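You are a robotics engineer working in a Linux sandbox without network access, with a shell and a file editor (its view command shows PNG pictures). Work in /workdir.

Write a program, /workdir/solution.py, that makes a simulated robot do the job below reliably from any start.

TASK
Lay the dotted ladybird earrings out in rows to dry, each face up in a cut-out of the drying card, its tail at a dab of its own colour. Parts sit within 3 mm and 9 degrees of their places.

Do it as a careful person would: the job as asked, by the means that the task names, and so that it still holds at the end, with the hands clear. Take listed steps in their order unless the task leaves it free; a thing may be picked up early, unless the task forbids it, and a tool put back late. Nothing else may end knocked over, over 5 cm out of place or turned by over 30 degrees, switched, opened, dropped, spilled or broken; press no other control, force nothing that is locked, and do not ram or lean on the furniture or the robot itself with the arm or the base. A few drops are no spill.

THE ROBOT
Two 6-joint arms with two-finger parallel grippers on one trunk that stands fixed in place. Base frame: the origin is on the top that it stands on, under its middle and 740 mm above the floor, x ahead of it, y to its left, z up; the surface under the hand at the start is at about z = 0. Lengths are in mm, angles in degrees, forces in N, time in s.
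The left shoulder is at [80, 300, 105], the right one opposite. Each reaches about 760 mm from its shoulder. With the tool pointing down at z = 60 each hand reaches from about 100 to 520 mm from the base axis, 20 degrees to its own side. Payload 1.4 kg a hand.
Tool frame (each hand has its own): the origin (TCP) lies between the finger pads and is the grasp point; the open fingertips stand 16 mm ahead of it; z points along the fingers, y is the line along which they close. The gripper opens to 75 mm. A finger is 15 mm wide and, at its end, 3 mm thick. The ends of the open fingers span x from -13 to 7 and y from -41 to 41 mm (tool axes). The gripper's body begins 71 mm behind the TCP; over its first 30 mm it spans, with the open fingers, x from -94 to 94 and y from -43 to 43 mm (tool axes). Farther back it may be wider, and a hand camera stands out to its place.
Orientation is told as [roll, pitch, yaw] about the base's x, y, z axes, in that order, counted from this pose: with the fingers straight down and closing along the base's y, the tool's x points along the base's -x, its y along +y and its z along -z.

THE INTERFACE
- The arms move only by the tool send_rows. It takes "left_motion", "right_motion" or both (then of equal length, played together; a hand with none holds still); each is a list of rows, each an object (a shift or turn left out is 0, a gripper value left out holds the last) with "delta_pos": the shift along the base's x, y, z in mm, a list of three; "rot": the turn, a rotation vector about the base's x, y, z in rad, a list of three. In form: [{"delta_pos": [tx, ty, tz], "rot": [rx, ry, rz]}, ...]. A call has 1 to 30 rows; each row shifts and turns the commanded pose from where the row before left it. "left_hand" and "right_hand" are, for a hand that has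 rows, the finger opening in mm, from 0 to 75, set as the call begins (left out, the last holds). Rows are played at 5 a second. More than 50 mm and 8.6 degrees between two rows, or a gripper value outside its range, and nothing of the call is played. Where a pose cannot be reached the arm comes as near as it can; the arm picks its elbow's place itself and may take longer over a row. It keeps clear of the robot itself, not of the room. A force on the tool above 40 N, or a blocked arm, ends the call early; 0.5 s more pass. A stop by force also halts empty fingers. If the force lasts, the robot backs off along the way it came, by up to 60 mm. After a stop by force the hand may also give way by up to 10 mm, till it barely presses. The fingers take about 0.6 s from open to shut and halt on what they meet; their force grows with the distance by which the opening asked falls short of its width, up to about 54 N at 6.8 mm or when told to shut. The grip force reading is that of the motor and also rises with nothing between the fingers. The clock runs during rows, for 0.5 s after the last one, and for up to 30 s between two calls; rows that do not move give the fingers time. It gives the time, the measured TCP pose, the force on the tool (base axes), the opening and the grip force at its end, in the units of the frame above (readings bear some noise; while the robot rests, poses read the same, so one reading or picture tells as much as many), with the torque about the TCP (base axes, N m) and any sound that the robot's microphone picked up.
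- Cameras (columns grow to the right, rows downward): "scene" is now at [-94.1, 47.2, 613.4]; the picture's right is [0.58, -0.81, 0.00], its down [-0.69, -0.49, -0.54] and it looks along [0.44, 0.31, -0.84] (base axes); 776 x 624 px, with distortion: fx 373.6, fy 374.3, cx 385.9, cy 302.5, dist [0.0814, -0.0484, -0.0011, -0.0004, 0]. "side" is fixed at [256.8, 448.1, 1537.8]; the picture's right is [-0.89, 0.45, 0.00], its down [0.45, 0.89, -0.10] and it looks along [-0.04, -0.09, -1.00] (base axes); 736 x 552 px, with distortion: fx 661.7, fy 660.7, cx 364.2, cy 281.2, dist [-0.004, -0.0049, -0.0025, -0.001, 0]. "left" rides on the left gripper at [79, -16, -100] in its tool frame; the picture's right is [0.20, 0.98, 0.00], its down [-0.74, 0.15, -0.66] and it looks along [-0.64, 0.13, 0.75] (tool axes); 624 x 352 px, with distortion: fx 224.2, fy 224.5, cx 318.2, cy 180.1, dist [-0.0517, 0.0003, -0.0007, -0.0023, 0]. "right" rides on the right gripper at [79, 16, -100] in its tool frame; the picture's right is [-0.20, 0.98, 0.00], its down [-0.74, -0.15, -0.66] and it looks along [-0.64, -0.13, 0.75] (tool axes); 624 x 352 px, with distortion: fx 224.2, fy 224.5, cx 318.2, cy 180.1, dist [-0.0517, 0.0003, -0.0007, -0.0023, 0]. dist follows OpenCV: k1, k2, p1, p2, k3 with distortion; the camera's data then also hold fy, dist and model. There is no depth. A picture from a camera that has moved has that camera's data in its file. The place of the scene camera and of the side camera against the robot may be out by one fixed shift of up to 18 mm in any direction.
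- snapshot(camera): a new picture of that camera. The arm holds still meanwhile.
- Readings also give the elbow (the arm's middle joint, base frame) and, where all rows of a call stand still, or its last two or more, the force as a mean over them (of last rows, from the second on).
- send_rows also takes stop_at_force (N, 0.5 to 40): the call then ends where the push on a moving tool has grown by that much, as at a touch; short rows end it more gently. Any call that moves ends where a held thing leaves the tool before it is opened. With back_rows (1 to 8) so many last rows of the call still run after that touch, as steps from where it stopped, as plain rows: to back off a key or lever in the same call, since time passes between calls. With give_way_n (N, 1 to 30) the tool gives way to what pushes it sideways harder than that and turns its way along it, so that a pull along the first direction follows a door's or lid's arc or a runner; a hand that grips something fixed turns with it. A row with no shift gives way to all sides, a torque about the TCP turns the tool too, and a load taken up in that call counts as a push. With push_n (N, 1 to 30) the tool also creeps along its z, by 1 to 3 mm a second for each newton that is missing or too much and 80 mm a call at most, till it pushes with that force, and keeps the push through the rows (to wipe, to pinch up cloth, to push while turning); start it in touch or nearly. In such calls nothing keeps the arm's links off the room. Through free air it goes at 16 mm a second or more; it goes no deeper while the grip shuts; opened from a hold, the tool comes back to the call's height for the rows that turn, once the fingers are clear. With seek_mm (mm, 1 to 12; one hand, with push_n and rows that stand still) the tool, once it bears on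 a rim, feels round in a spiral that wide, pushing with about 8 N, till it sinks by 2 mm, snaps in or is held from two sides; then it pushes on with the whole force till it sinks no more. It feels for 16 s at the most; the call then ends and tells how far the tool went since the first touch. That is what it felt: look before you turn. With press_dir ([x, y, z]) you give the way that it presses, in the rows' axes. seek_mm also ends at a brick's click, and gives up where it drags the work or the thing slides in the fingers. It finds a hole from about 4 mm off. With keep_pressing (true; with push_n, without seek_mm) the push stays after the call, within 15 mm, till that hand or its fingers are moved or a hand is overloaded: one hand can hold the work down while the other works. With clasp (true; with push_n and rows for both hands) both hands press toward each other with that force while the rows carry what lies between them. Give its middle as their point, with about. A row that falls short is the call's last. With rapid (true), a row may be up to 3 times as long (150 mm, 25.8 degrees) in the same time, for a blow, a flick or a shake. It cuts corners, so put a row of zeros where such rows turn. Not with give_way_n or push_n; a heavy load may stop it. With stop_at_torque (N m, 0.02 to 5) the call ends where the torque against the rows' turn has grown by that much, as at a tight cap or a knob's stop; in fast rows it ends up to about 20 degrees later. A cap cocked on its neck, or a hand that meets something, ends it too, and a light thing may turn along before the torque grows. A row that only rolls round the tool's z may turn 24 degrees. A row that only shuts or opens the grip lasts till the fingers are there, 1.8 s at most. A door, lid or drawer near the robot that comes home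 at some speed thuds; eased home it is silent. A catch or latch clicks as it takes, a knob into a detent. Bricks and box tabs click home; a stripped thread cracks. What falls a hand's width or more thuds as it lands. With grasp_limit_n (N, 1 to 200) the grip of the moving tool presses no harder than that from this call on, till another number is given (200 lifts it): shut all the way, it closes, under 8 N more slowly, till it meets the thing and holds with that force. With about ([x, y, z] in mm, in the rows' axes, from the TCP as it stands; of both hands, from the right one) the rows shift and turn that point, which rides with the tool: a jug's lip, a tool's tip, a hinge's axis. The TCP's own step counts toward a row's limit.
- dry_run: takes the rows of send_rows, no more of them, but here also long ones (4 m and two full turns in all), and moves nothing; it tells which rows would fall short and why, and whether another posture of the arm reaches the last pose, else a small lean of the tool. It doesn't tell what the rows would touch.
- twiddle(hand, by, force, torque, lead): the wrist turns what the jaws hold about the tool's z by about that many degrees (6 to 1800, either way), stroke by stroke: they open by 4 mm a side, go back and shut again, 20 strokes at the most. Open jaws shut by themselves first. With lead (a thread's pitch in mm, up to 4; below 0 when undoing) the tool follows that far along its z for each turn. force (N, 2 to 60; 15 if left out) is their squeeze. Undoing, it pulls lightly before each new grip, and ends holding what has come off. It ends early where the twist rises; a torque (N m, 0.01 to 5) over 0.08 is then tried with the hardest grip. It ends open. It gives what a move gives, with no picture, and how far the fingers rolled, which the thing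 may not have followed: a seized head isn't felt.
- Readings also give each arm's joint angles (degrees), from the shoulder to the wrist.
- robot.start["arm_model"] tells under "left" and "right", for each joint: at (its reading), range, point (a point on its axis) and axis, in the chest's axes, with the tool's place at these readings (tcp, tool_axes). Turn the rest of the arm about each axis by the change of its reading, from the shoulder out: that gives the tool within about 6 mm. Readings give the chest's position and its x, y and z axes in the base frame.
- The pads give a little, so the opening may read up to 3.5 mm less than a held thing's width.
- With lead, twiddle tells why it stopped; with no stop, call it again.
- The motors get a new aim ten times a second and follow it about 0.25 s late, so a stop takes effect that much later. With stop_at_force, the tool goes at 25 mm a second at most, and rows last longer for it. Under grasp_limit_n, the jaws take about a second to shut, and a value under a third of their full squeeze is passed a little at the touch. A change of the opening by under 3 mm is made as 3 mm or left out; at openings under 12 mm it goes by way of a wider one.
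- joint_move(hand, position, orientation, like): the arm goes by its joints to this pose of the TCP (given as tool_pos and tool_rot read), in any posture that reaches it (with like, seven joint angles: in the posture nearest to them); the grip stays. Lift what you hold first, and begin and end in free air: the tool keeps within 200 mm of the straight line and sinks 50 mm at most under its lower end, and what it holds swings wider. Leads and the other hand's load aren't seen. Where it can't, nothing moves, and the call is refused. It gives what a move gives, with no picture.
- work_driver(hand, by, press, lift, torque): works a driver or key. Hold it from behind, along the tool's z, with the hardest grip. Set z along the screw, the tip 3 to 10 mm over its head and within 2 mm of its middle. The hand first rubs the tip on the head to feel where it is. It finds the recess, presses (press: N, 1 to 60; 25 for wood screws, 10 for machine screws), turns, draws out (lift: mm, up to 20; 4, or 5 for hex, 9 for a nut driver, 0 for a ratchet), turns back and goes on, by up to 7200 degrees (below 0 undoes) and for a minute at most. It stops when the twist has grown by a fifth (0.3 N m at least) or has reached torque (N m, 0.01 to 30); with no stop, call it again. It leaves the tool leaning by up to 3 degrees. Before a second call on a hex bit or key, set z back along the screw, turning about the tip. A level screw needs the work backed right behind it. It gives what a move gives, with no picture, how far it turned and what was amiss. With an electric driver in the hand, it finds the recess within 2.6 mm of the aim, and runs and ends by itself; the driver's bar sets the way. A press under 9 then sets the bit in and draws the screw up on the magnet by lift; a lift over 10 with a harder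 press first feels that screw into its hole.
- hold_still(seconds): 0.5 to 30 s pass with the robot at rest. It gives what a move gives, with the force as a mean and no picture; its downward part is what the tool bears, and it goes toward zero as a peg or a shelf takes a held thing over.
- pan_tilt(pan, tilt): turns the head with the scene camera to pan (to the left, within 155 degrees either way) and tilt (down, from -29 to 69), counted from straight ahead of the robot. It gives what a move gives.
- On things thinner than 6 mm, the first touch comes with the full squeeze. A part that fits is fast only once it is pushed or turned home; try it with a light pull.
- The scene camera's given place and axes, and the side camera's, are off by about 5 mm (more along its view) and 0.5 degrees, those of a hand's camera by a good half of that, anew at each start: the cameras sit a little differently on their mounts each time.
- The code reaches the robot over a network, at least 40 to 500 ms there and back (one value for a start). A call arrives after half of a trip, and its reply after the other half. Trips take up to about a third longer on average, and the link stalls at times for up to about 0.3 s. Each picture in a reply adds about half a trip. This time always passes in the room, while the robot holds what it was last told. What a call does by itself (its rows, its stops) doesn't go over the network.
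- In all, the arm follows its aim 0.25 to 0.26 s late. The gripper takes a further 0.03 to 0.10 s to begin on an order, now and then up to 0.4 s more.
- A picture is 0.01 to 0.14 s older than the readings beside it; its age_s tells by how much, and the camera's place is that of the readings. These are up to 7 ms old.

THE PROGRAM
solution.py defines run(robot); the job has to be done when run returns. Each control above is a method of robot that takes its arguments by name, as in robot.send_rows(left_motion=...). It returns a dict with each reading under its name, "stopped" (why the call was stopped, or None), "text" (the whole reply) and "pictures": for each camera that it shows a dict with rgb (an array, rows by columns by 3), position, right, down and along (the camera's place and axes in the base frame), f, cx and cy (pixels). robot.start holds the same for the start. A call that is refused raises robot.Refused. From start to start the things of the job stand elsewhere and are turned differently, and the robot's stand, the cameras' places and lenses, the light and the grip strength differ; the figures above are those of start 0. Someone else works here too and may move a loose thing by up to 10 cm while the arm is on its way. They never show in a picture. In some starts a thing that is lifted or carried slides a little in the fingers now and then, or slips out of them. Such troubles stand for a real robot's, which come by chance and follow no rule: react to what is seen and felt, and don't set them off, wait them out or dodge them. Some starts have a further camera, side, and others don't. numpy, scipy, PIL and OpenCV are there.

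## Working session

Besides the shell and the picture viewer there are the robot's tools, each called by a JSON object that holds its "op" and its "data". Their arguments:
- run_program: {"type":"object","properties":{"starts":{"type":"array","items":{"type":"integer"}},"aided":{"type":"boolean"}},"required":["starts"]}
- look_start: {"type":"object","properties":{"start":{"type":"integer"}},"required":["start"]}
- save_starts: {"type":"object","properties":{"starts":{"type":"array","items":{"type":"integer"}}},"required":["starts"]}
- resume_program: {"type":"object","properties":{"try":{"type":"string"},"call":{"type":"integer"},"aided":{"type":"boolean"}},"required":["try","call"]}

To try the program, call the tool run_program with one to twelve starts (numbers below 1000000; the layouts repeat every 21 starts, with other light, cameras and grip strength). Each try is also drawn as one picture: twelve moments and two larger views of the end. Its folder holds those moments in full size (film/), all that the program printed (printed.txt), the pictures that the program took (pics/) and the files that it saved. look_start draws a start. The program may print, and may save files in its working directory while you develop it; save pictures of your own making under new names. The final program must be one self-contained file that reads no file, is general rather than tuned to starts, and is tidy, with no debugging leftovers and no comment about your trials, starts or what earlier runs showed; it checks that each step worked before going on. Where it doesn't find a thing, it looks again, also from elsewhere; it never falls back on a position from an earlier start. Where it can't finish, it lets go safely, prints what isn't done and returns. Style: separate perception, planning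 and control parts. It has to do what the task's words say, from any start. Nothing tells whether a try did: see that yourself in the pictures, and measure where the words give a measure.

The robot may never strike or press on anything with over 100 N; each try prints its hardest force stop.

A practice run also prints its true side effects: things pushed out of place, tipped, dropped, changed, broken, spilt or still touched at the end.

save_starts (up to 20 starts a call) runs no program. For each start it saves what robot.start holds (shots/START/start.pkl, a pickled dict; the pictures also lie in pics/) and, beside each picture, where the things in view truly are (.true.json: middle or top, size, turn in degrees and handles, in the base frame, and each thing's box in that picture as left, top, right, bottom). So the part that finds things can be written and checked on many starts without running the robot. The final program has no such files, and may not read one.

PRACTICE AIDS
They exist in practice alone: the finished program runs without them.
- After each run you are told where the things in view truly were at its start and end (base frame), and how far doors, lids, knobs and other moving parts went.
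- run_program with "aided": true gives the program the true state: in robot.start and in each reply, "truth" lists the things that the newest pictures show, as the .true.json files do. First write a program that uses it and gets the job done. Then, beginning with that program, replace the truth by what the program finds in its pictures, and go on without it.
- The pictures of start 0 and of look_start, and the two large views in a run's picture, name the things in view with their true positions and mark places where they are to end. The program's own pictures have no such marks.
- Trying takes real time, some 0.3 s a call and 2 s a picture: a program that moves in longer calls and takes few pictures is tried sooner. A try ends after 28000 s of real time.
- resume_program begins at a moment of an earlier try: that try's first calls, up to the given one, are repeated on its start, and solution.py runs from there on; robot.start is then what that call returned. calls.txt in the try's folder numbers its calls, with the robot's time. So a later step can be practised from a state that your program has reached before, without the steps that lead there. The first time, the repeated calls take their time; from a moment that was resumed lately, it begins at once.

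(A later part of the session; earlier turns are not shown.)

```bash
cd /workdir; cat src/60_control.py
```

```text
# ======================================================================================
# Control
# ======================================================================================

class Setback(Exception):
    """A step didn't work out."""


class Unreachable(Setback):
    """A move was left out, as the arm can't make it."""


class Halted(Setback):
    """A move ended early."""


class Blocked(Halted):
    """A move ended early on meeting something or on losing what was held."""


class Arm:
    """Moves one arm to true poses, making up for the friction in its joints.

    A joint follows its command only once that is ahead by more than its lag; with the command
    midway between the two lags it rests without creeping.
    """

    LAG = rad(np.array([[-0.68, -1.6, -1.05, -0.78, -0.8, -0.62], [0.68, 1.05, 1.05, 0.78, 0.8, 0.62]]))
    PULSE_GAIN = np.array([0.85, 0.9, 0.95, 0.42, 0.48, 0.48])
    PULSE_SCATTER = rad(np.array([0.12, 0.2, 0.2, 0.1, 0.06, 0.09]))
    ROW_SHIFT, ROW_TURN, CALL_ROWS = 45.0, rad(8), 30

    def __init__(self, robot, hand):
        self.robot, self.hand = robot, hand
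        self.model = ArmModel(robot.start, hand)
        self.kinematics = self.model.kinematics
        self.lag = self.LAG.copy()
        self.parked = self.calibrated = False
        self.held = None                      # the pose, in the tool frame, of the earring in the fingers
        self.refused = []                     # the postures that dry runs have refused
        self.note(robot.start)
        self.command = self.read

    def note(self, reply):
        self.read = self.kinematics.joints(read_tool(reply, self.hand))
        self.opening = reply[self.hand + "_opening"]

    @property
    def links(self):
        return self.model.links(self.read, self.command)

    @property
    def tool(self):
        return self.model.tool(self.links)

    def look(self):
        """A picture from the hand's camera, with its true pose."""
        picture = Picture(self.robot.snapshot(camera=self.hand)["pictures"][self.hand])
        self.read = self.kinematics.joints(picture.read_pose @ inverse(self.model.read_mount))
        picture.pose = self.tool @ self.model.mount
        picture.hidden = hand_cover(self.model.mount, self.opening)
        return picture

    def rows(self, commands):
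        """The rows that lead from the last command through these."""
        tools = self.kinematics.tool(np.vstack([self.command, commands]))
        return [{"delta_pos": (b - a)[:3, 3].tolist(), "rot": pose_step(b @ inverse(a))[3:].tolist()}
                for a, b in zip(tools, tools[1:])]

    def subdivided(self, commands):
        """These joint commands, within the joints' ranges and with more between those too far apart for a row."""
        steps, last = [], self.command
        for command in np.clip(commands, self.kinematics.low + rad(0.5), self.kinematics.high - rad(0.5)):
            ends = self.kinematics.tool(np.array([last, command]))
            step = pose_step(inverse(ends[0]) @ ends[1])
            count = int(max(np.linalg.norm(step[:3]) / self.ROW_SHIFT, np.linalg.norm(step[3:]) / self.ROW_TURN)) + 1
            steps += list(np.linspace(last, command, count + 1)[1:])
            last = command
        return np.array(steps)

    def rehearse(self, commands):
        commands = commands[np.unique(np.linspace(0, len(commands) - 1, self.CALL_ROWS).round().astype(int))]
        reply = self.robot.dry_run(**{self.hand + "_motion": self.rows(commands)})
        short = re.search(r"would fall short\D*(\d+)", reply["text"])
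        if short:
            self.refused.append(commands[:max(int(short[1]), 1)][-1])
            raise Unreachable("the arm would fall short")

    def play(self, commands, opening=None, rehearse=False):
        """Send the rows for these joint commands, after a dry run if asked."""
        if not np.isfinite(commands).all():
            raise Unreachable("the pose is out of reach")
        fingers = {} if opening is None else {self.hand + "_hand": float(opening)}
        commands = self.subdivided(commands)
        if rehearse:
            self.rehearse(commands)
        for part in np.split(commands, range(self.CALL_ROWS, len(commands), self.CALL_ROWS)):
            reply = self.robot.send_rows(**{self.hand + "_motion": self.rows(part)}, **fingers)
            self.command = part[-1]
            self.note(reply)
            if reply["stopped"] or "out of reach" in reply["text"]:
                self.command = self.read
                raise Blocked(reply["stopped"]) if reply["stopped"] else Halted("the arm fell short")

    def follow(self, path, opening=None, rehearse=False):
        """Go through these link angles, one a row, and come to rest at the last."""
        start, middle = self.links, self.lag.mean(0)
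        steps = np.diff(np.vstack([start, path]), axis=0)
        ways = np.where(np.abs(steps) > rad(0.01), np.sign(steps), 0)
        commands = path + middle + ways * (self.lag[1] - middle)
        self.play([*commands, *[commands[-1]] * 3, path[-1] + middle], opening, rehearse)
        self.learn(ways[-1], self.links - path[-1], 0.25)

    def glide(self, links, opening=None):
        """Turn all joints evenly to these link angles."""
        self.follow(evenly(self.kinematics, np.linspace(self.links, links, 40)), opening)

    def slide(self, tool, rehearse=False):
        """Go along a straight line to a true tool pose, slowly enough for the wrist to keep up."""
        start = self.tool
        way = pose_step(inverse(start) @ tool)
        count = int(max(np.linalg.norm(way[:3]) / 4, np.linalg.norm(way[3:]) / rad(2))) + 1
        self.follow(self.model.solve(start @ step_pose(np.arange(1, count + 1)[:, None] / count * way)),
                    rehearse=rehearse)

    def swing(self, joints):
        """Go by the joints to a posture that lies in the arm's own plane, straight ahead."""
        tool = self.kinematics.tool(joints)
        turn = Rotation.from_matrix(tool[:3, :3] @ TOOL_DOWN).as_euler("xyz", degrees=True)
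        shoulder, elbow, pitch = np.degrees(joints[1:4]).tolist()
        self.robot.joint_move(hand=self.hand, position=tool[:3, 3].tolist(), orientation=turn.tolist(),
                              like=[0.0, shoulder, 0.0, elbow, pitch, 90.0, 0.0])
        self.command = self.read = joints

    def park(self):
        """From HOME, raise the arm out of the scene camera's view of the table."""
        self.glide(UPRIGHT)
        self.swing(PARK)
        self.parked = True

    def unpark(self):
        self.swing(UPRIGHT)
        self.parked = False
        self.glide(HOME)

    def pulse(self, step):
        """Move the links by a small step, with one row beyond their lags."""
        start, middle = self.links, self.lag.mean(0)
        lag, half = self.lag[1] - middle, np.abs(step) / self.PULSE_GAIN / 2
        height = np.sign(step) * (lag + half + np.sqrt(half * (half + 2 * lag)))
        self.play([start + middle + height] + [start + middle + step] * 2)
        self.learn(np.sign(step), (self.links - start - step) / self.PULSE_GAIN, 0.2)

    def learn(self, ways, overshoot, rate):
        """Adjust the lags of the joints that moved by how far they overshot."""
        for side, way in enumerate((-1, 1)):
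            lag = self.lag[side] - rate * (ways == way) * np.clip(overshoot, -rad(0.8), rad(0.8))
            self.lag[side] = np.clip(lag, self.LAG[side] - rad(0.5), self.LAG[side] + rad(0.5))

    def miss(self, links, grip, goal):
        """The shift and turn, in the goal's axes, by which the frame grip of the tool misses its goal."""
        return pose_step(inverse(goal) @ self.model.tool(links) @ grip)

    def fine_step(self, grip, goal, tolerance):
        """The step of those joints that promise to bring the miss down farthest.

        Height weighs extra, or a miss in it just beyond the tolerance would never be worth a step.
        """
        trials = self.links + np.vstack([np.zeros(6), 1e-4 * np.eye(6)])
        misses = self.miss(trials, grip, goal) / tolerance * (1, 1, 1.45, 1, 1, 1)
        effects = (misses[1:] - misses[0]).T / 1e-4
        scatter = ((effects * self.PULSE_SCATTER) ** 2).sum(0)
        best = (np.inf, None)
        for code in range(1, 64):
            used = (code >> np.arange(6)) & 1 > 0
            step = np.zeros(6)
            step[used] = np.linalg.lstsq(effects[:, used], -misses[0], rcond=None)[0]
            cost = ((misses[0] + effects @ step) ** 2).sum() + scatter[used].sum()
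            best = min(best, (cost, step), key=lambda entry: entry[0])
        return best[1] * min(1.0, rad(2.5) / max(np.abs(best[1]).max(), 1e-9))

    def settle(self, aim, tolerance, tries):
        """Pulse a frame of the tool to its goal, both as aim gives them; returns the last miss in
        units of the tolerance, which is eased for the later tries."""
        for attempt in range(tries + 1):
            grip, goal = aim()
            miss = np.abs(self.miss(self.links, grip, goal) / tolerance).max()
            if miss <= max(1.0, 0.5 + attempt / tries) or attempt == tries:
                return miss
            self.pulse(self.fine_step(grip, goal, tolerance))

    def touch_down(self, tool, press=4.0, tries=4):
        """Sink straight to a true tool pose and on, until the fingertips rest on something."""
        lag = self.lag.copy()
        for _ in range(tries):
            tool = raised(tool, -press)
            try:
                self.slide(tool)
            except Blocked:
                return
            self.lag = lag.copy()
            if self.tool[2, 3] - tool[2, 3] > 0.6 * press:
                self.play([self.links + lag.mean(0)] * 2)
                return
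        raise Setback("nothing to rest the fingers on")

    def scrape(self, shift, press=1.0):
        """Draw the fingertips along what they rest on."""
        lag = self.lag.copy()
        self.slide(pose(place=(*shift, -press)) @ self.tool)
        self.lag = lag

    def set_fingers(self, opening):
        self.play([self.command] * 3, opening)
```

```bash
cd /workdir; cat src/50_plan.py
```

```text
# ======================================================================================
# Planning
# ======================================================================================

WIDE_OPEN, OPEN = 75.0, 30.0
HOVER, DROP = 36.0, SLOT_DEPTH + 2.0
HOME, UPRIGHT, PARK = rad(np.array([(0, -20, 110, 82, 0, 0), (0, -36, 88, 10, 0, 0), (0, -50, 58, 10, 0, 0)]))
LOOP = np.array([23.5, 0.0, 0.0])
BARRED = 1000.0               # the cost from which a posture may not be used


def grasp_pose(turn, pitch):
    """The tool in an earring's frame, with the lowest part of the fingertips beside the body's middle."""
    turn, pitch = np.broadcast_arrays(turn, pitch)
    axes = axis_turn(2, turn) @ axis_turn(1, pitch) @ TOOL_DOWN
    along = -4.5 * np.clip(pitch / rad(15), -1, 1)
    anchor = TIP + along[..., None] * (1, 0, 0)
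    height = (6.2 - np.abs(along)) * np.abs(np.sin(pitch))
    return pose(axes, height[..., None] * (0, 0, 1) - (axes @ anchor[..., None])[..., 0])


def grasp_choices():
    """All grasps of the body, what each costs to pick with, and what more to seat with.

    Midway between across and lengthwise, the oval body would be squeezed out of the fingers.
    """
    end, skew, pitch = (grid.ravel() for grid in np.meshgrid(
        (0, 180), (0, 13, -13, 26, -26, 39, -39, 66, -66, 78, -78, 90), (0, 10, -10, 20, -20, 29, -29, 33, -38, -45)))
    askew = np.minimum((skew / 22) ** 2, 3.5 + ((90 - np.abs(skew)) / 22) ** 2)
    picking = askew + (pitch / 20) ** 2 + np.sqrt(askew) * np.abs(pitch) / 27
    seating = (skew / 16) ** 2 + (np.minimum(pitch, 0) / 13) ** 2 + (np.maximum(pitch, 0) / 30) ** 2
    return grasp_pose(rad(end + skew), rad(pitch)), picking, np.where((np.abs(skew) < 45) & (pitch > -30), seating, np.inf)


def loop_choices():
    """All ways to stand the shut fingertips in the hook's loop, what each costs, and where it puts the wrist."""
    turn, pitch, lean = (grid.ravel() for grid in np.meshgrid(
        np.arange(0, 360, 15), (0, 10, 20, 29, 33), (0, 10, -10, 20, -20, 30, -30)))
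    axes = pose(axis_turn(2, rad(turn)) @ axis_turn(1, rad(pitch)) @ axis_turn(0, rad(lean)) @ TOOL_DOWN)
    ends = apply(axes, TIP + np.mgrid[-6.2:6:25j, -3:3:13j, 0:1].reshape(3, -1).T)
    below_wire = ends[..., 2:] < ends[..., 2:].min(1, keepdims=True) + 2 * HOOK_HEIGHT
    least, most = np.where(below_wire, ends, np.inf).min(1), np.where(below_wire, ends, -np.inf).max(1)
    grips = pose(place=LOOP - np.c_[(least + most)[:, :2] / 2, least[:, 2]]) @ axes
    length, width, _ = (most - least).T
    costs = (lean / 14) ** 2 + (np.maximum(width - 6, 0) / 0.7) ** 2 + (np.maximum(length - 7, 0) / 3) ** 2
    usable = costs < 7
    return grips[usable], costs[usable], apply(grips[usable], -WRIST_TO_TCP[None])[:, 0] - LOOP


GRASPS, PICK_COSTS, SEAT_COSTS = grasp_choices()
LOOP_GRIPS, LOOP_COSTS, LOOP_WRISTS = loop_choices()
EARRING_SPHERES = np.array([(-1.5, 0, 0, 10), (2.5, 0, 0, 10), (18, 0, -3, 6), (27, 0, -3, 6)], float)


def nearness(clearance, least, ample, scale):
    """A cost that starts below the ample clearance and bars what is below the least."""
    return (np.maximum(ample - clearance, 0) / scale) ** 2 + BARRED * (clearance < least)


def evenly(kinematics, path):
    """A dense path thinned out to one posture a row, slower toward its ends."""
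    tools = kinematics.tool(path)
    steps = pose_step(inverse(tools[:-1]) @ tools[1:])
    rows = np.max([np.linalg.norm(steps[:, :3], axis=1) / 34, np.linalg.norm(steps[:, 3:], axis=1) / rad(6.5),
                   np.abs(np.diff(path, axis=0)).max(1) / rad(6.5)], 0)
    along = np.r_[0, np.cumsum(rows + 1e-6)]
    inner = np.linspace(0, along[-1], int(along[-1]) + 2)
    stops = np.r_[0.4 * inner[1], inner[1:-1], along[-1] - 0.4 * inner[1], along[-1]]
    return np.stack([np.interp(stops, along, joint) for joint in path.T], -1)


@dataclass
class Transfer:
    """One move of an earring: into a cut-out, or to a spot on the table where it is easier to take."""
    arm: object
    grasp: np.ndarray
    cost: float
    slot: int = None
    spot: np.ndarray = None
    dragged: bool = False     # whether it is drawn along by its hook instead of being lifted


class Planner:
    """Chooses postures and paths that keep clear of the robot, the room and the work."""

    RELAY_COST, DRAG_COST, SWITCH_COST = 4.0, 7.0, 3.0
    VIEW_SHIFTS = np.array([(x, y, 0.0) for x, ys in ((0, (0, 60, -60, 110, -110)), (45, (0, 70, -70)), (-70, (0,)))
                            for y in ys])
    VIA_LEAST = np.r_[-np.pi, 130, HOVER + CARD_TOP, rad([135, -35, -110])]
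    VIA_MOST = np.r_[np.pi, 470, 220, rad([215, 35, 110])]
    VIA_SPREAD = np.r_[rad(14), 60, 35, rad([14, 12, 35])]

    def __init__(self, scene, arms):
        self.scene, self.arms = scene, arms
        self.rng = np.random.default_rng(0)
        self.failures = []

    def avoid(self, arm, links, cost=12):
        """Note a posture at which something went wrong."""
        self.failures.append((arm, links, cost))

    @staticmethod
    def bulk(arm, joints, opening):
        """Centres and radii of the spheres that fill hand, wrist and forearm, in that order."""
        _, fore, wrist, tool = arm.kinematics.frames(joints)
        parts = ((tool, hand_spheres(opening, arm.model.mount[:3, 3])), (wrist, WRIST_SPHERES), (fore, FORE_SPHERES))
        return (np.concatenate([apply(frame, spheres[:, :3]) for frame, spheres in parts], -2),
                np.concatenate([spheres[:, 3] for _, spheres in parts]))

    def robot_clearance(self, arm, links, opening):
        """How near the arm comes to itself, the stands, the mast and the other, parked arm.

        Round the postures that dry runs have refused, it is taken to come that much nearer.
        """
        asked, links = len(links), np.vstack([links, *arm.refused])
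        centres, radii = self.bulk(arm, links, opening)
        count = len(radii) - len(FORE_SPHERES) - 2
        hand = apply(inverse(arm.kinematics.frames(links)[0]), centres[:, :count])
        own = np.minimum(to_segment(hand, *UPPER_ARM[:2]) - UPPER_ARM[2],
                         np.linalg.norm(hand, axis=-1) - SHOULDER_RADIUS) - radii[:count]
        other = next(each for each in self.arms if each is not arm).kinematics
        capsules = [MAST, MAST_FOOT, *arm_capsules(other, PARK)[:4]]
        for foot in (each.kinematics.base * (1, 1, 0) for each in self.arms):
            capsules += [(foot + STAND[0], foot + STAND[1], STAND[2]), (foot + (0, 0, 104), foot + (0, 0, 106), 57.0)]
        gaps = np.min([to_segment(centres, a, b) - radius for a, b, radius in capsules], 0) - radii
        clearance, overrated = np.split(np.minimum(own.min(-1), gaps.min(-1)), [asked])
        likeness = np.exp(-(cdist(links[:asked], links[asked:]) / rad(14)) ** 2)
        return clearance - (likeness * (overrated + 8)).max(1, initial=0)

    def work_clearance(self, centres, radii, spare):
        """How near the hand comes to the card, the earrings but the spare one, and the table."""
        bottoms = centres[..., 2] - radii
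        clearance = bottoms[:, FINGERTIP_SPHERES:].min(-1) - 4
        poses, spheres = np.nonzero(bottoms < 26)
        points = centres[poses, spheres]
        gaps = to_box(apply(inverse(self.scene.card), points) + (0, 0, 20), np.r_[CARD_HALF, 20])
        gaps[(spheres < FINGERTIP_SPHERES) & (gaps > -2.5 + radii[spheres]) & (points[:, 2] > CARD_TOP)] = np.inf
        lumps = apply(self.scene.others(spare), EARRING_SPHERES[:, :3])
        for lump, radius in zip(np.moveaxis(lumps, 1, 0), EARRING_SPHERES[:, 3]):
            gaps = np.minimum(gaps, cdist(points, lump).min(-1, initial=np.inf) - radius)
        np.minimum.at(clearance, poses, gaps - radii[spheres])
        return clearance

    def risk(self, arm, links, opening=OPEN, spare=None):
        """A cost for how near these postures come to the joints' ends and to obstacles."""
        slack = arm.kinematics.slack(links)
        risks, usable = np.full(slack.shape, np.inf), slack > rad(1.5)
        links = links[usable]
        centres, radii = self.bulk(arm, arm.model.true_joints(links), opening)
        centres = apply(arm.model.stand, centres)
        doubt = 0.0 if arm.calibrated else 25.0
        room = self.scene.room
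        risks[usable] = (nearness(np.degrees(slack[usable]), 4, 10, 3)
                         + nearness(self.robot_clearance(arm, links, opening), -2, 22, 6)
                         + nearness((room.wall_clearance(centres) - radii).min(-1) - doubt, 2, 35, 7)
                         + nearness((room.clearance(centres) - radii).min(-1) - doubt, -25, 30, 9)
                         + nearness(self.work_clearance(centres, radii, spare), -np.inf, 5, 1.5))
        for failed_arm, failed, cost in self.failures:
            if failed_arm is arm:
                risks[usable] += cost * np.exp(-((links - failed) ** 2).sum(-1) / rad(14) ** 2)
        return risks

    def grasp_risk(self, arm, tools, spare):
        """The risk of coming down to these tool poses from above."""
        links = arm.model.solve(np.array([tools, raised(tools, HOVER)]))
        reach = np.linalg.norm(tools[..., :2, 3] - arm.kinematics.base[:2], axis=-1)
        return self.risk(arm, links, OPEN, spare).max(0) + (reach / 400) ** 4

    def switch_cost(self, arm):
        return self.SWITCH_COST * (arm.parked + (not arm.calibrated))

    def pick_costs(self, earring, places):
        """For each arm, the cost of each grasp of the earring if it lay at these places."""
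        return np.array([self.grasp_risk(arm, places[..., None, :, :] @ GRASPS, earring) + PICK_COSTS
                         + self.switch_cost(arm) for arm in self.arms])

    def transfer(self, earring):
        """The best next transfer that takes this earring toward a cut-out of its colour, or None."""
        picks = self.pick_costs(earring, earring.place)
        on_table = earring.place[2, 3] == 0
        drag_cost = self.DRAG_COST * (1 + earring.handled / 3)
        if on_table and picks.min() > drag_cost:
            drag = self.drag(earring, drag_cost)
            if drag.cost < min(picks.min(), BARRED):
                return drag
        slots = self.scene.open_slots(earring.colour)
        seats = raised(self.scene.card @ SEATS[slots], DROP)[:, None] @ GRASPS
        puts = [self.grasp_risk(arm, seats, earring) + SEAT_COSTS for arm in self.arms]
        options = []
        if on_table:
            for arm, pick, put in zip(self.arms, picks, puts):
                slot, grasp = np.unravel_index(np.argmin(pick + put), put.shape)
                options.append(Transfer(arm, GRASPS[grasp], (pick + put)[slot, grasp], slot=slots[slot]))
        relay_cost = self.RELAY_COST * (1 + earring.handled)
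        if all(option.cost > picks.min() + np.min(puts) + relay_cost for option in options):
            options += self.relays(earring, picks, [put.min(0) + PICK_COSTS for put in puts], relay_cost)
        return min((option for option in options if option.cost < BARRED), key=lambda o: o.cost, default=None)

    def drag(self, earring, drag_cost):
        """The best way to draw the earring along with the shut fingertips in its hook, counting the next pick.

        The wrist has to lead, or the fingertips would dig into the table.
        """
        ways = axis_turn(2, rad([-40, -20, 0, 20, 40]))[:, :, 0]
        spots = earring.place @ pose(place=40 * ways)
        cramped = self.elbow_room(apply(spots, EARRING_SPHERES[:, :3]), earring).min(1) < 6
        onward = self.pick_costs(earring, spots).min((0, 2)) + BARRED * cramped + (ways[:, 1] / 0.6) ** 2
        trailing = ways @ LOOP_WRISTS.T < 15
        options = []
        for arm in self.arms:
            first = self.grasp_risk(arm, earring.place @ LOOP_GRIPS, earring)
            best = np.argsort(first + LOOP_COSTS + BARRED * trailing.all(0))[:40]
            risks = np.maximum(first[best], self.grasp_risk(arm, spots[:, None] @ LOOP_GRIPS[best], earring))
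            total = risks + LOOP_COSTS[best] + onward[:, None] + BARRED * trailing[:, best]
            spot, grip = np.unravel_index(total.argmin(), total.shape)
            cost = total[spot, grip] + drag_cost + self.switch_cost(arm)
            options.append(Transfer(arm, LOOP_GRIPS[best[grip]], cost, spot=spots[spot], dragged=True))
        return min(options, key=lambda option: option.cost)

    def relays(self, earring, picks, puts, relay_cost):
        """For each arm, the best way to lay the earring where it can be taken for its cut-out."""
        spots = self.free_spots(earring, 40)
        carry = (apart(spots, earring.place) + apart(spots, self.scene.card)) / 400

        def costs(arm, grasp_costs):
            best = np.argsort(grasp_costs)[:4]
            best = best[grasp_costs[best] < BARRED]
            table = np.full((len(spots), len(GRASPS)), np.inf)
            table[:, best] = self.grasp_risk(arm, spots[:, None] @ GRASPS[best], earring) + grasp_costs[best]
            return table

        onward = [costs(arm, put).min(1) for arm, put in zip(self.arms, puts)]
        options = []
        for arm, pick in zip(self.arms, picks):
            rest = np.min([cost + self.SWITCH_COST * (other is not arm) for other, cost in zip(self.arms, onward)], 0)
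            total = costs(arm, pick) + (rest + carry + relay_cost)[:, None]
            if total.size:
                spot, grasp = np.unravel_index(total.argmin(), total.shape)
                options.append(Transfer(arm, GRASPS[grasp], total[spot, grasp], spot=spots[spot]))
        return options

    def from_stands(self, points):
        return np.min([to_box((points - arm.kinematics.base)[..., :2], PLATE_HALF) for arm in self.arms], 0)

    def elbow_room(self, points, earring):
        """How much bare table there is round these points, this earring aside."""
        room = self.scene.room
        others = np.linalg.norm(points[..., None, :] - self.scene.others(earring)[:, :3, 3], axis=-1)
        return np.min([self.scene.from_card(points), room.clearance(points) - 15, room.wall_clearance(points) - 40,
                       others.min(-1, initial=np.inf) - 15, self.from_stands(points)], 0)

    def free_spots(self, earring, count):
        """Poses on roomy parts of the table, spread out from near the earring, in all turns."""
        points = np.mgrid[120:500:20, -700:700:20, 0:1].reshape(3, -1).T.astype(float)
        points = points[~self.scene.unseen[self.scene.room.top.cells(points)]]
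        room = self.elbow_room(points, earring)
        points = points[room > min(50, np.percentile(room, 97))]
        ends = np.array([earring.place[:3, 3], self.scene.card[:3, 3]])
        chosen = []
        for point in points[np.argsort(cdist(points, ends) @ (1.0, 0.7))]:
            if len(chosen) < count and all(np.linalg.norm(point - other) > 50 for other in chosen):
                chosen.append(point)
        x, y, _ = np.array(chosen).T[..., None]
        return flat_pose(x, y, rad(np.arange(0, 360, 24))).reshape(-1, 4, 4)

    def resting_spot(self, arm, earring, held):
        """The best place nearby to put a held earring down."""
        spots = self.free_spots(earring, 25)
        costs = self.grasp_risk(arm, spots @ inverse(held), earring) + apart(spots, arm.tool) / 100
        return spots[costs.argmin()]

    def in_sight(self, arm, cameras, points):
        """Which of the points the arm's camera has well in view from these poses."""
        seen = apply(inverse(cameras), points)
        clear = (np.abs(seen[..., :2]) < seen[..., 2:] * (1.15, 0.62)).all(-1)
        clear[clear] = ~hand_cover(arm.model.mount, OPEN, 3.0)(seen[clear])
        lines = points + np.multiply.outer(np.linspace(0.05, 1, 10), cameras[..., None, :3, 3] - points)
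        for base in (each.kinematics.base for each in self.arms):
            clear &= to_segment(lines, base * (1, 1, 0), base).min(0) > SHOULDER_RADIUS + 6
        return clear

    def view(self, arm, place, heights, slope=None):
        """The cost, the tool pose and the risk of this arm's best view of a place from one of these heights,
        near this slope of sight if one is given."""
        turn, pitch, height, shift = (grid.ravel() for grid in np.meshgrid(
            rad(np.arange(0, 360, 20)), rad([-30, -15, 0, 15, 30]), heights, np.arange(len(self.VIEW_SHIFTS))))
        shift = self.VIEW_SHIFTS[shift]
        tools = flat_pose(*place[:2], turn, place[2] + height) @ pose(place=shift) @ grasp_pose(0.0, pitch)
        links, cameras = arm.model.solve(tools), tools @ arm.model.mount
        links[~self.in_sight(arm, cameras, place[None] + DOME_MIDDLE)[:, 0]] = np.nan
        risks = self.risk(arm, links)
        costs = (risks + ((pitch - rad(8)) / rad(22)) ** 2 + np.abs(height - heights[0]) / 25
                 + (shift ** 2).sum(1) / 50 ** 2
                 + 0.5 * np.nan_to_num(np.abs(links - (HOME if arm.parked else arm.links)).max(1))
                 + np.linalg.norm(place[:2] - arm.kinematics.base[:2]) / 100 + self.switch_cost(arm))
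        if slope is not None:
            costs += (((sight_slope(cameras, place) - slope) / 0.17) ** 2).sum(1)
        return costs.min(), tools[costs.argmin()], risks[costs.argmin()]

    def remoteness(self, points):
        """The distance from the nearest arm, counted longer for an arm that isn't at work."""
        return np.min([np.linalg.norm((points - arm.kinematics.base)[..., :2], axis=-1) + 100 * self.switch_cost(arm)
                       for arm in self.arms], 0)

    def urgency(self, earring):
        """A rank for which earring to go on with: those already looked at, then the near ones."""
        place = earring.place[:3, 3]
        return earring.handled > 3, not earring.checked, self.scene.from_card(place)[0] > 340, self.remoteness(place)

    def lookouts(self):
        """Points to search with a hand's camera: those that the scene camera can't see, and all."""
        room = self.scene.room
        points = room.top.points[::6, ::6].reshape(-1, 3) * (1, 1, 0)
        reach = cdist(points, [arm.kinematics.base * (1, 1, 0) for arm in self.arms]).min(1)
        from_card = self.scene.from_card(points)
        points = points[room.is_table(points) & (self.from_stands(points) > 8) & (reach > 62) & (reach < 560)
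                        & (to_segment(points, *MAST_FOOT[:2]) > MAST_FOOT[2] + 25) & (from_card > 8) & (from_card < 400)]
        return points[self.scene.unseen[room.top.cells(points)]], points

    def next_lookout(self, points):
        return points[np.argmin(self.remoteness(points) + self.scene.from_card(points))]

    def card_views(self, arm, count):
        """Safe tool poses, as unlike as can be, from which the hand's camera sees the card well."""
        size, card = 3000, self.scene.card
        turns = axis_turn(2, self.rng.uniform(-np.pi, np.pi, size))
        leans = step_pose(np.c_[np.zeros((size, 3)), self.rng.uniform(-1, 1, (size, 2)) * rad(22), np.zeros(size)])
        places = card[:3, 3] + np.c_[self.rng.normal(0, 110, (size, 2)), self.rng.uniform(70, 125, size)]
        tools = pose(turns, places) @ leans @ pose(TOOL_DOWN)
        links = arm.model.solve(tools)
        edges = apply(inverse(tools @ arm.model.mount) @ card, EDGE_POINTS[::8])
        shown = (np.abs(edges[..., :2]) < edges[..., 2:] * (1.3, 0.72)).all(-1)
        sight = (shown * np.minimum(220 / np.linalg.norm(edges, axis=-1), 1) ** 2).mean(1)
        costs = self.risk(arm, links, WIDE_OPEN) + 12 * np.maximum(0.6 - sight, 0)
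        pool = np.argsort(costs)[:max(4 * count, int((costs < 1).sum()))]
        pool = pool[costs[pool] < BARRED]
        chosen = list(pool[:1])
        while 0 < len(chosen) < count:
            chosen.append(pool[cdist(links[pool], links[chosen]).min(1).argmax()])
        return tools[sorted(chosen, key=lambda index: links[index, 5])]

    def route(self, arm, goal, opening, least_rounds):
        """Link angles, one a row, along a clear way to the goal links; None if none is found."""
        kinematics = arm.kinematics
        ends = np.array([arm.links, goal])
        first, last = kinematics.stance(ends)
        end_risks = self.risk(arm, ends, opening)
        if not end_risks[1] < BARRED:
            return None
        allowed = np.interp(np.arange(1, 31), (0, 8, 22, 30), (min(end_risks[0], 2 * BARRED), 0, 0, end_risks[1]))
        allowed[:4] = min(end_risks[0], 2 * BARRED)

        def paths_by(vias, count):
            corners = np.concatenate([np.tile(first, (len(vias), 1, 1)), vias, np.tile(last, (len(vias), 1, 1))], 1)
            stances = np.linspace(corners[:, :-1], corners[:, 1:], count + 1, axis=2)[:, :, 1:]
            return kinematics.posture(stances.reshape(len(vias), -1, 6))

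        def judge(vias):
            paths = paths_by(vias, 10)
            risks = self.risk(arm, paths, opening)
            excess = np.maximum(risks - allowed, 0).max(1)
            length = np.nan_to_num(np.linalg.norm(np.diff(paths, axis=1) * (2, 2, 2, 1, 1, 0.7), axis=-1)).sum(1)
            height = (arm.held is not None) * vias[..., 2].max(1) / 20
            return excess, excess + 2 * np.minimum(risks, BARRED).mean(1) + length + height

        best = np.linspace(first, last, 4)[1:3].clip(self.VIA_LEAST, self.VIA_MOST)
        (excess,), (cost,) = judge(best[None])
        spread = self.VIA_SPREAD
        for rounds in range(7):
            if excess < 1 and rounds >= least_rounds:
                break
            noise = 0.7 * (self.rng.normal(size=(70, 2, 6)) + self.rng.normal(size=(70, 1, 6)))
            vias = (best + spread * noise).clip(self.VIA_LEAST, self.VIA_MOST)
            excesses, costs = judge(vias)
            if costs.min() < cost:
                best, excess, cost = vias[costs.argmin()], excesses[costs.argmin()], costs.min()
            if cost < BARRED:
                spread = 0.7 * spread
        if not excess < 25:
            return None
        return evenly(kinematics, np.vstack([arm.links, paths_by(best[None], 40)[0]]))
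```

```bash
cd /workdir; cat src/70_job.py
```

```text
# ======================================================================================
# The job
# ======================================================================================

class Job:
    """Takes the earrings to the card colour by colour, checking each step."""

    HEAD_POSES = ((50, 58), (0, 60), (-50, 58))
    VIEW_HEIGHTS = ((45.0, 80.0, 130.0), (120.0, 80.0, 170.0))
    PICK_TOLERANCE = np.r_[1.5, 1.5, 3.0, rad([2, 2, 2.5])]
    SEAT_TOLERANCE = np.r_[0.4, 0.4, 1.5, rad([2.5, 2.5, 1.0])]
    DRIFT = pose(place=(0.45, 0.0, 0.0))      # of an earring from the fingers to its rest, in the tool frame
    RELEASE = pose(place=(-0.3, 0.0, DROP))   # from a seat; a round tail slides in, but a hook would catch
    MOST_TURNS, MOST_HANDLINGS = 150, 10

    def __init__(self, robot):
        self.robot = robot
        self.arms = [Arm(robot, hand) for hand in ("left", "right")]
        self.scene = Scene()
        self.planner = Planner(self.scene, self.arms)
        self.turns = 0

    # ---- looking -----------------------------------------------------------------------

    def scene_picture(self, data):
        picture = Picture(data)
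        picture.pose = self.scene.head.camera(picture.read_pose)
        capsules = [MAST] + [capsule for arm in self.arms for capsule in arm_capsules(arm.kinematics, arm.links)]
        picture.hidden = robot_cover(picture.pose, capsules, [arm.kinematics.base for arm in self.arms])
        self.scene.balance(picture, "scene")
        return picture

    def look_round(self):
        """Scene pictures of the whole table, from which the card's place is brought up to date."""
        for shift in (0, 20, -20):
            pictures = []
            for pan, tilt in self.HEAD_POSES:
                self.robot.pan_tilt(pan=pan + shift, tilt=tilt)
                pictures.append(self.scene_picture(self.robot.snapshot(camera="scene")["pictures"]["scene"]))
            if self.scene.find_card(pictures):
                return pictures
        raise Setback("the card isn't to be seen")

    def survey(self, extra=()):
        for arm in self.arms:
            self.park(arm)
        self.scene.survey(self.look_round(), extra)

    def look(self, arm):
        picture = arm.look()
        self.scene.balance(picture, arm.hand)
        return picture

    def look_at(self, place, heights, slope=None, most_risk=BARRED):
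        """Bring a hand's camera over a place; returns that arm and its picture."""
        (_, tool, risk), arm = min(((self.planner.view(arm, place, heights, slope), arm) for arm in self.arms),
                                   key=lambda entry: entry[0][0])
        if not risk < most_risk:
            raise Unreachable("there is no safe view of that place")
        if arm.parked or not arm.calibrated:
            self.use(arm)
            tool = self.planner.view(arm, place, heights, slope)[1]
        self.go(arm, tool)
        return arm, self.look(arm)

    def inspect(self, earring):
        """See how an earring lies, and strike it off the list if it is seated or isn't there."""
        for heights in self.VIEW_HEIGHTS:
            _, picture = self.look_at(earring.place[:3, 3], heights)
            slot = self.scene.slot_under(earring)
            if slot is not None and self.scene.is_seated(picture, self.card_in(picture), slot):
                self.scene.loose.remove(earring)
                self.scene.filled[slot] = True
                return
            if self.scene.find_earring(picture, earring):
                return
        self.scene.loose.remove(earring)
        self.scene.false_spots.append(earring.place)
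        self.scene.scan(picture, earring.place[:3, 3])

    def card_in(self, picture, held=None):
        """The card's pose in a hand's picture, where it has to be near its last place."""
        before, card = self.scene.card, self.scene.track_card(picture, held)
        if card is None or not same_place(before, card):
            raise Setback("the card has been moved")
        return card

    # ---- moving ------------------------------------------------------------------------

    def reach(self, arm, links, opening):
        """Go along a clear way to these link angles."""
        for least_rounds in (0, 3, 6):
            path = self.planner.route(arm, links, opening, least_rounds)
            if path is not None:
                with suppress(Unreachable):
                    return arm.follow(path, opening if arm.held is None else None, rehearse=True)
        self.planner.avoid(arm, links)
        raise Unreachable("no clear way was found")

    def go(self, arm, tool, opening=OPEN):
        self.reach(arm, arm.model.solve(tool), opening)

    def rise(self, arm):
        """Lift the fingertips clear of the work."""
        height = apply(arm.tool, TIP[None])[0, 2]
        if height < HOVER - 3:
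            arm.slide(raised(arm.tool, HOVER + CARD_TOP / 2 - height))

    def park(self, arm):
        for tries_left in (2, 1, 0):
            try:
                if not arm.parked:
                    self.rise(arm)
                    self.reach(arm, HOME, OPEN)
                    arm.park()
            except Setback:
                self.planner.avoid(arm, arm.links)
                if not tries_left:
                    raise

    def use(self, arm):
        """Make this the working arm, with the other one out of its way."""
        if arm.parked and not all(each.parked for each in self.arms):
            self.survey()
        for _ in range(3):
            if not arm.calibrated:
                self.calibrate(arm)
        if not arm.calibrated:
            raise Setback(f"the {arm.hand} hand's place can't be told from the card")
        if arm.parked:
            arm.unpark()

    def calibrate(self, arm):
        """Learn where a hand truly is from views of the card, which has to lie still meanwhile."""
        card, views, pictures = self.scene.card, [], []
        arm.model.adopt(ArmModel.USUAL)
        if arm.parked:
            arm.unpark()
        for tool in self.planner.card_views(arm, 11):
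            try:
                self.go(arm, tool, WIDE_OPEN)
            except Unreachable:
                continue
            pictures.append(self.look(arm))
            seen = self.scene.sight_card(pictures[-1], search=len(views) < 3)
            if seen is not None:
                views.append((arm.read, arm.command, seen))
                arm.model.calibrate(views, card)
        steady = len(views) >= 6
        if steady:
            fingertips = find_fingertips(pictures, arm.model.mount, arm.opening)
            steady = np.sort(arm.model.calibrate(views, card, fingertips))[-2] < 3
        self.survey()
        arm.calibrated = steady and same_place(card, self.scene.card)

    # ---- handling ----------------------------------------------------------------------

    def come_over(self, arm, earring, grasp):
        """Bring the fingers over an earring for this grasp; returns whether it lies as planned for."""
        planned = earring.place
        self.go(arm, raised(planned @ grasp, HOVER))
        if not self.scene.find_earring(self.look(arm), earring):
            self.planner.avoid(arm, arm.links, 3)
        return earring.checked and same_place(planned, earring.place, 10, rad(8))

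    def come_down(self, arm, place, grasp):
        """Rest the fingertips at a grasp of an earring's place; returns how much higher the table is felt."""
        arm.slide(raised(place @ grasp, 4), rehearse=True)
        arm.settle(lambda: (inverse(grasp), raised(place, 4)), self.PICK_TOLERANCE, 6)
        arm.touch_down(place @ grasp)
        return arm.miss(arm.links, inverse(grasp), place)[2]

    def pick(self, arm, earring, grasp):
        """Close the fingers on the earring below them and lift it."""
        place, lead = earring.place, np.eye(4)
        for play in (3.0, 4.0):
            aim = place @ lead
            place = raised(place, self.come_down(arm, aim, grasp))
            picture = self.look(arm)
            fit = fit_lying(picture, place, earring.colour, 5, rad([-8, -4, 0, 4, 8]))
            if fit is not None:
                place = picture.pose @ fit.seen
            elif place[2, 3] > earring.place[2, 3] + 5:
                raise Setback("the fingers don't come down beside the earring")
            if np.all(np.abs(arm.miss(arm.links, inverse(grasp), place)[:2]) < play):
                break
            lead = flat_pose(*-0.6 * arm.miss(arm.links, inverse(grasp), aim)[:2], 0.0)
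            arm.slide(raised(arm.tool, 4))
        else:
            raise Setback("the fingers don't come to the earring's middle")
        held = inverse(arm.tool) @ place
        held[1, 3] = 0.0
        arm.set_fingers(0.0)
        arm.held = held
        if not 12 < arm.opening < 25:
            raise Setback("the fingers didn't close on the earring")
        arm.slide(raised(arm.tool, HOVER))
        held = fit_held(self.look(arm), arm.model.mount, arm.held, earring.colour)
        if held is not None:
            arm.held = held

    def drag(self, arm, earring, grip, spot):
        """Draw the earring below the fingers toward a spot by its hook."""
        arm.set_fingers(0.0)
        self.come_down(arm, earring.place, grip)
        arm.scrape((spot - earring.place)[:2, 3])
        earring.place = spot
        self.rise(arm)

    def seat(self, arm, earring, slot):
        """Line the held earring up over its cut-out, let it drop in and check how it lies."""
        def aim():
            picture = self.look(arm)
            held = fit_held(picture, arm.model.mount, arm.held, earring.colour)
            if held is None or not same_place(inverse(arm.held) @ held, np.eye(4), 1.2, rad(5)):
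                raise Setback("the earring has slid in the fingers")
            if not same_place(inverse(arm.held) @ held, np.eye(4), 0.75, rad(2.7)):
                arm.held = held
            return self.DRIFT @ arm.held, self.card_in(picture, arm.tool @ arm.held) @ SEATS[slot] @ self.RELEASE

        self.go(arm, raised(self.scene.card @ SEATS[slot] @ inverse(arm.held), DROP + 22))
        arm.slide(raised(aim()[1] @ inverse(arm.held), 1.0), rehearse=True)
        if arm.settle(aim, self.SEAT_TOLERANCE, 14) > 2:
            self.scene.reopen(slot)
            raise Setback("the earring doesn't come to its cut-out")
        self.let_go(arm, earring)
        self.scene.sightings[slot].clear()
        picture = self.look(arm)
        if self.scene.is_seated(picture, self.card_in(picture), slot):
            self.scene.loose.remove(earring)
            self.scene.filled[slot] = True

    def put_down(self, arm, earring, spot):
        tool = spot @ inverse(arm.held)
        self.go(arm, raised(tool, HOVER))
        arm.slide(raised(tool, 4), rehearse=True)
        arm.touch_down(tool)
        self.let_go(arm, earring)

    def let_go(self, arm, earring):
        earring.place, earring.checked = self.scene.resting(arm.tool @ arm.held), False
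        arm.held = None
        arm.set_fingers(OPEN)
        arm.slide(raised(arm.tool, HOVER))

    def handle(self, earring):
        """Take one step with this earring: look at it, or move it toward its cut-out."""
        if not earring.checked:
            return self.inspect(earring)
        transfer = self.planner.transfer(earring)
        if transfer is None:
            earring.handled = self.MOST_HANDLINGS
        elif transfer.arm.parked:
            self.use(transfer.arm)
        elif self.come_over(transfer.arm, earring, transfer.grasp):
            earring.handled, earring.checked = earring.handled + 1, False
            self.carry_out(transfer, earring)

    def carry_out(self, transfer, earring):
        if transfer.dragged:
            return self.drag(transfer.arm, earring, transfer.grasp, transfer.spot)
        self.pick(transfer.arm, earring, transfer.grasp)
        if transfer.slot is None:
            self.put_down(transfer.arm, earring, transfer.spot)
        else:
            self.seat(transfer.arm, earring, transfer.slot)

    def empty_hand(self, arm, earring):
        """Put down what a hand holds, on a free part of the table if that can be reached."""
        for _ in range(3):
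            if arm.held is None or arm.opening < 12:
                break
            with suppress(Setback):
                self.rise(arm)
                self.reach(arm, HOME, OPEN)
                self.look_round()
            try:
                self.put_down(arm, earring, self.planner.resting_spot(arm, earring, arm.held))
            except Setback:
                self.planner.avoid(arm, arm.links)
        if arm.held is not None:
            self.let_go(arm, earring)

    def attempt(self, step, *arguments, earring=None):
        """Take a step; after a setback, empty the hand and, unless a move was merely left out, look round anew."""
        try:
            step(*arguments)
        except (Setback, self.robot.Refused) as setback:
            if earring is not None:
                earring.handled += 1
            harmless = isinstance(setback, Unreachable)
            for arm in (arm for arm in self.arms if not arm.parked):
                if not harmless:
                    self.planner.avoid(arm, arm.links, 12 if isinstance(setback, Halted) else 2)
                self.empty_hand(arm, earring)
                with suppress(Setback):
                    self.rise(arm)
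            if harmless:
                return
            self.survey()
        self.turns += 1

    # ---- the whole ---------------------------------------------------------------------

    def candidates(self, colour):
        return [earring for earring in self.scene.loose
                if earring.colour == colour and earring.handled < self.MOST_HANDLINGS]

    def search(self, colour):
        """Look for a missing earring with the scene camera, then with the hands."""
        self.survey()
        for points in self.planner.lookouts():
            while len(points) and not self.candidates(colour):
                place = self.planner.next_lookout(points)
                distances = np.linalg.norm(points - place, axis=1)
                done = distances < 30
                with suppress(Unreachable):
                    arm, picture = self.look_at(place, self.VIEW_HEIGHTS[1], most_risk=14)
                    self.scene.scan(picture, place)
                    done |= (distances < 125) & self.planner.in_sight(arm, picture.pose, points)
                points = points[~done]

    def lay_out(self, colour):
        """Fill the cut-outs of one colour."""
        searches = 0
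        while self.scene.open_slots(colour).size and self.turns < self.MOST_TURNS:
            earring = min(self.candidates(colour), key=self.planner.urgency, default=None)
            seen = sum(each.checked and each.colour == colour for each in self.scene.loose)
            if earring is not None:
                self.attempt(self.handle, earring, earring=earring)
            elif searches < 2 and seen < self.scene.open_slots(colour).size:
                searches += 1
                self.attempt(self.search, colour)
            else:
                return

    def check_slots(self, due):
        """Look at the first of these filled cut-outs from a new side; strike it off, and its neighbour
        too if the side is new for that."""
        first, scene = due[0], self.scene
        near = [slot for slot in due if apart(SEATS[slot], SEATS[first]) < 50]
        middle = (scene.card @ SEATS[near])[:, :3, 3].mean(0)
        _, picture = self.look_at(middle, self.VIEW_HEIGHTS[0], scene.new_slope(first))
        card = self.card_in(picture)
        for slot in near:
            if not scene.is_seated(picture, card, slot):
                scene.reopen(slot)
            if slot == first or not scene.filled[slot] or scene.parallax(slot)[0] > 0.4:
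                due.remove(slot)

    def check_card(self):
        """Look once more at every filled cut-out."""
        due = list(np.flatnonzero(self.scene.filled))
        for _ in range(len(due) + 2):
            if due:
                self.attempt(self.check_slots, due)

    def work(self):
        first = self.scene_picture(self.robot.start["pictures"]["scene"])
        for arm in self.arms:
            arm.glide(np.r_[arm.links[0], HOME[1:]], OPEN)
            arm.glide(HOME)
            arm.park()
        self.survey([first])
        self.attempt(self.use, min(self.arms, key=lambda arm: apart(pose(place=arm.kinematics.base), self.scene.card)))
        for _ in range(3):
            for earring in self.scene.loose:
                earring.handled = min(earring.handled, self.MOST_HANDLINGS - 4)
            for colour in range(len(COLOURS)):
                self.lay_out(colour)
            self.check_card()
            if self.scene.filled.all():
                break

    def stand_down(self):
        """Put down what a hand still holds and take the hands clear, as far as that can be done."""
        for arm in self.arms:
            with suppress(Setback, self.robot.Refused):
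                if arm.held is not None:
                    self.empty_hand(arm, Earring(arm.tool @ arm.held, 0))
                self.park(arm)

    def report(self):
        missing = [COLOURS[dab] if dab >= 0 else "unknown" for dab in self.scene.dabs[~self.scene.filled]]
        if missing:
            print("Not done: no earring was seated at these dabs:", ", ".join(missing))
        else:
            print("All earrings lie in their cut-outs.")


def run(robot):
    job = Job(robot)
    try:
        job.work()
    except (Setback, robot.Refused) as trouble:
        print("Stopped early:", trouble)
    job.stand_down()
    job.report()
```

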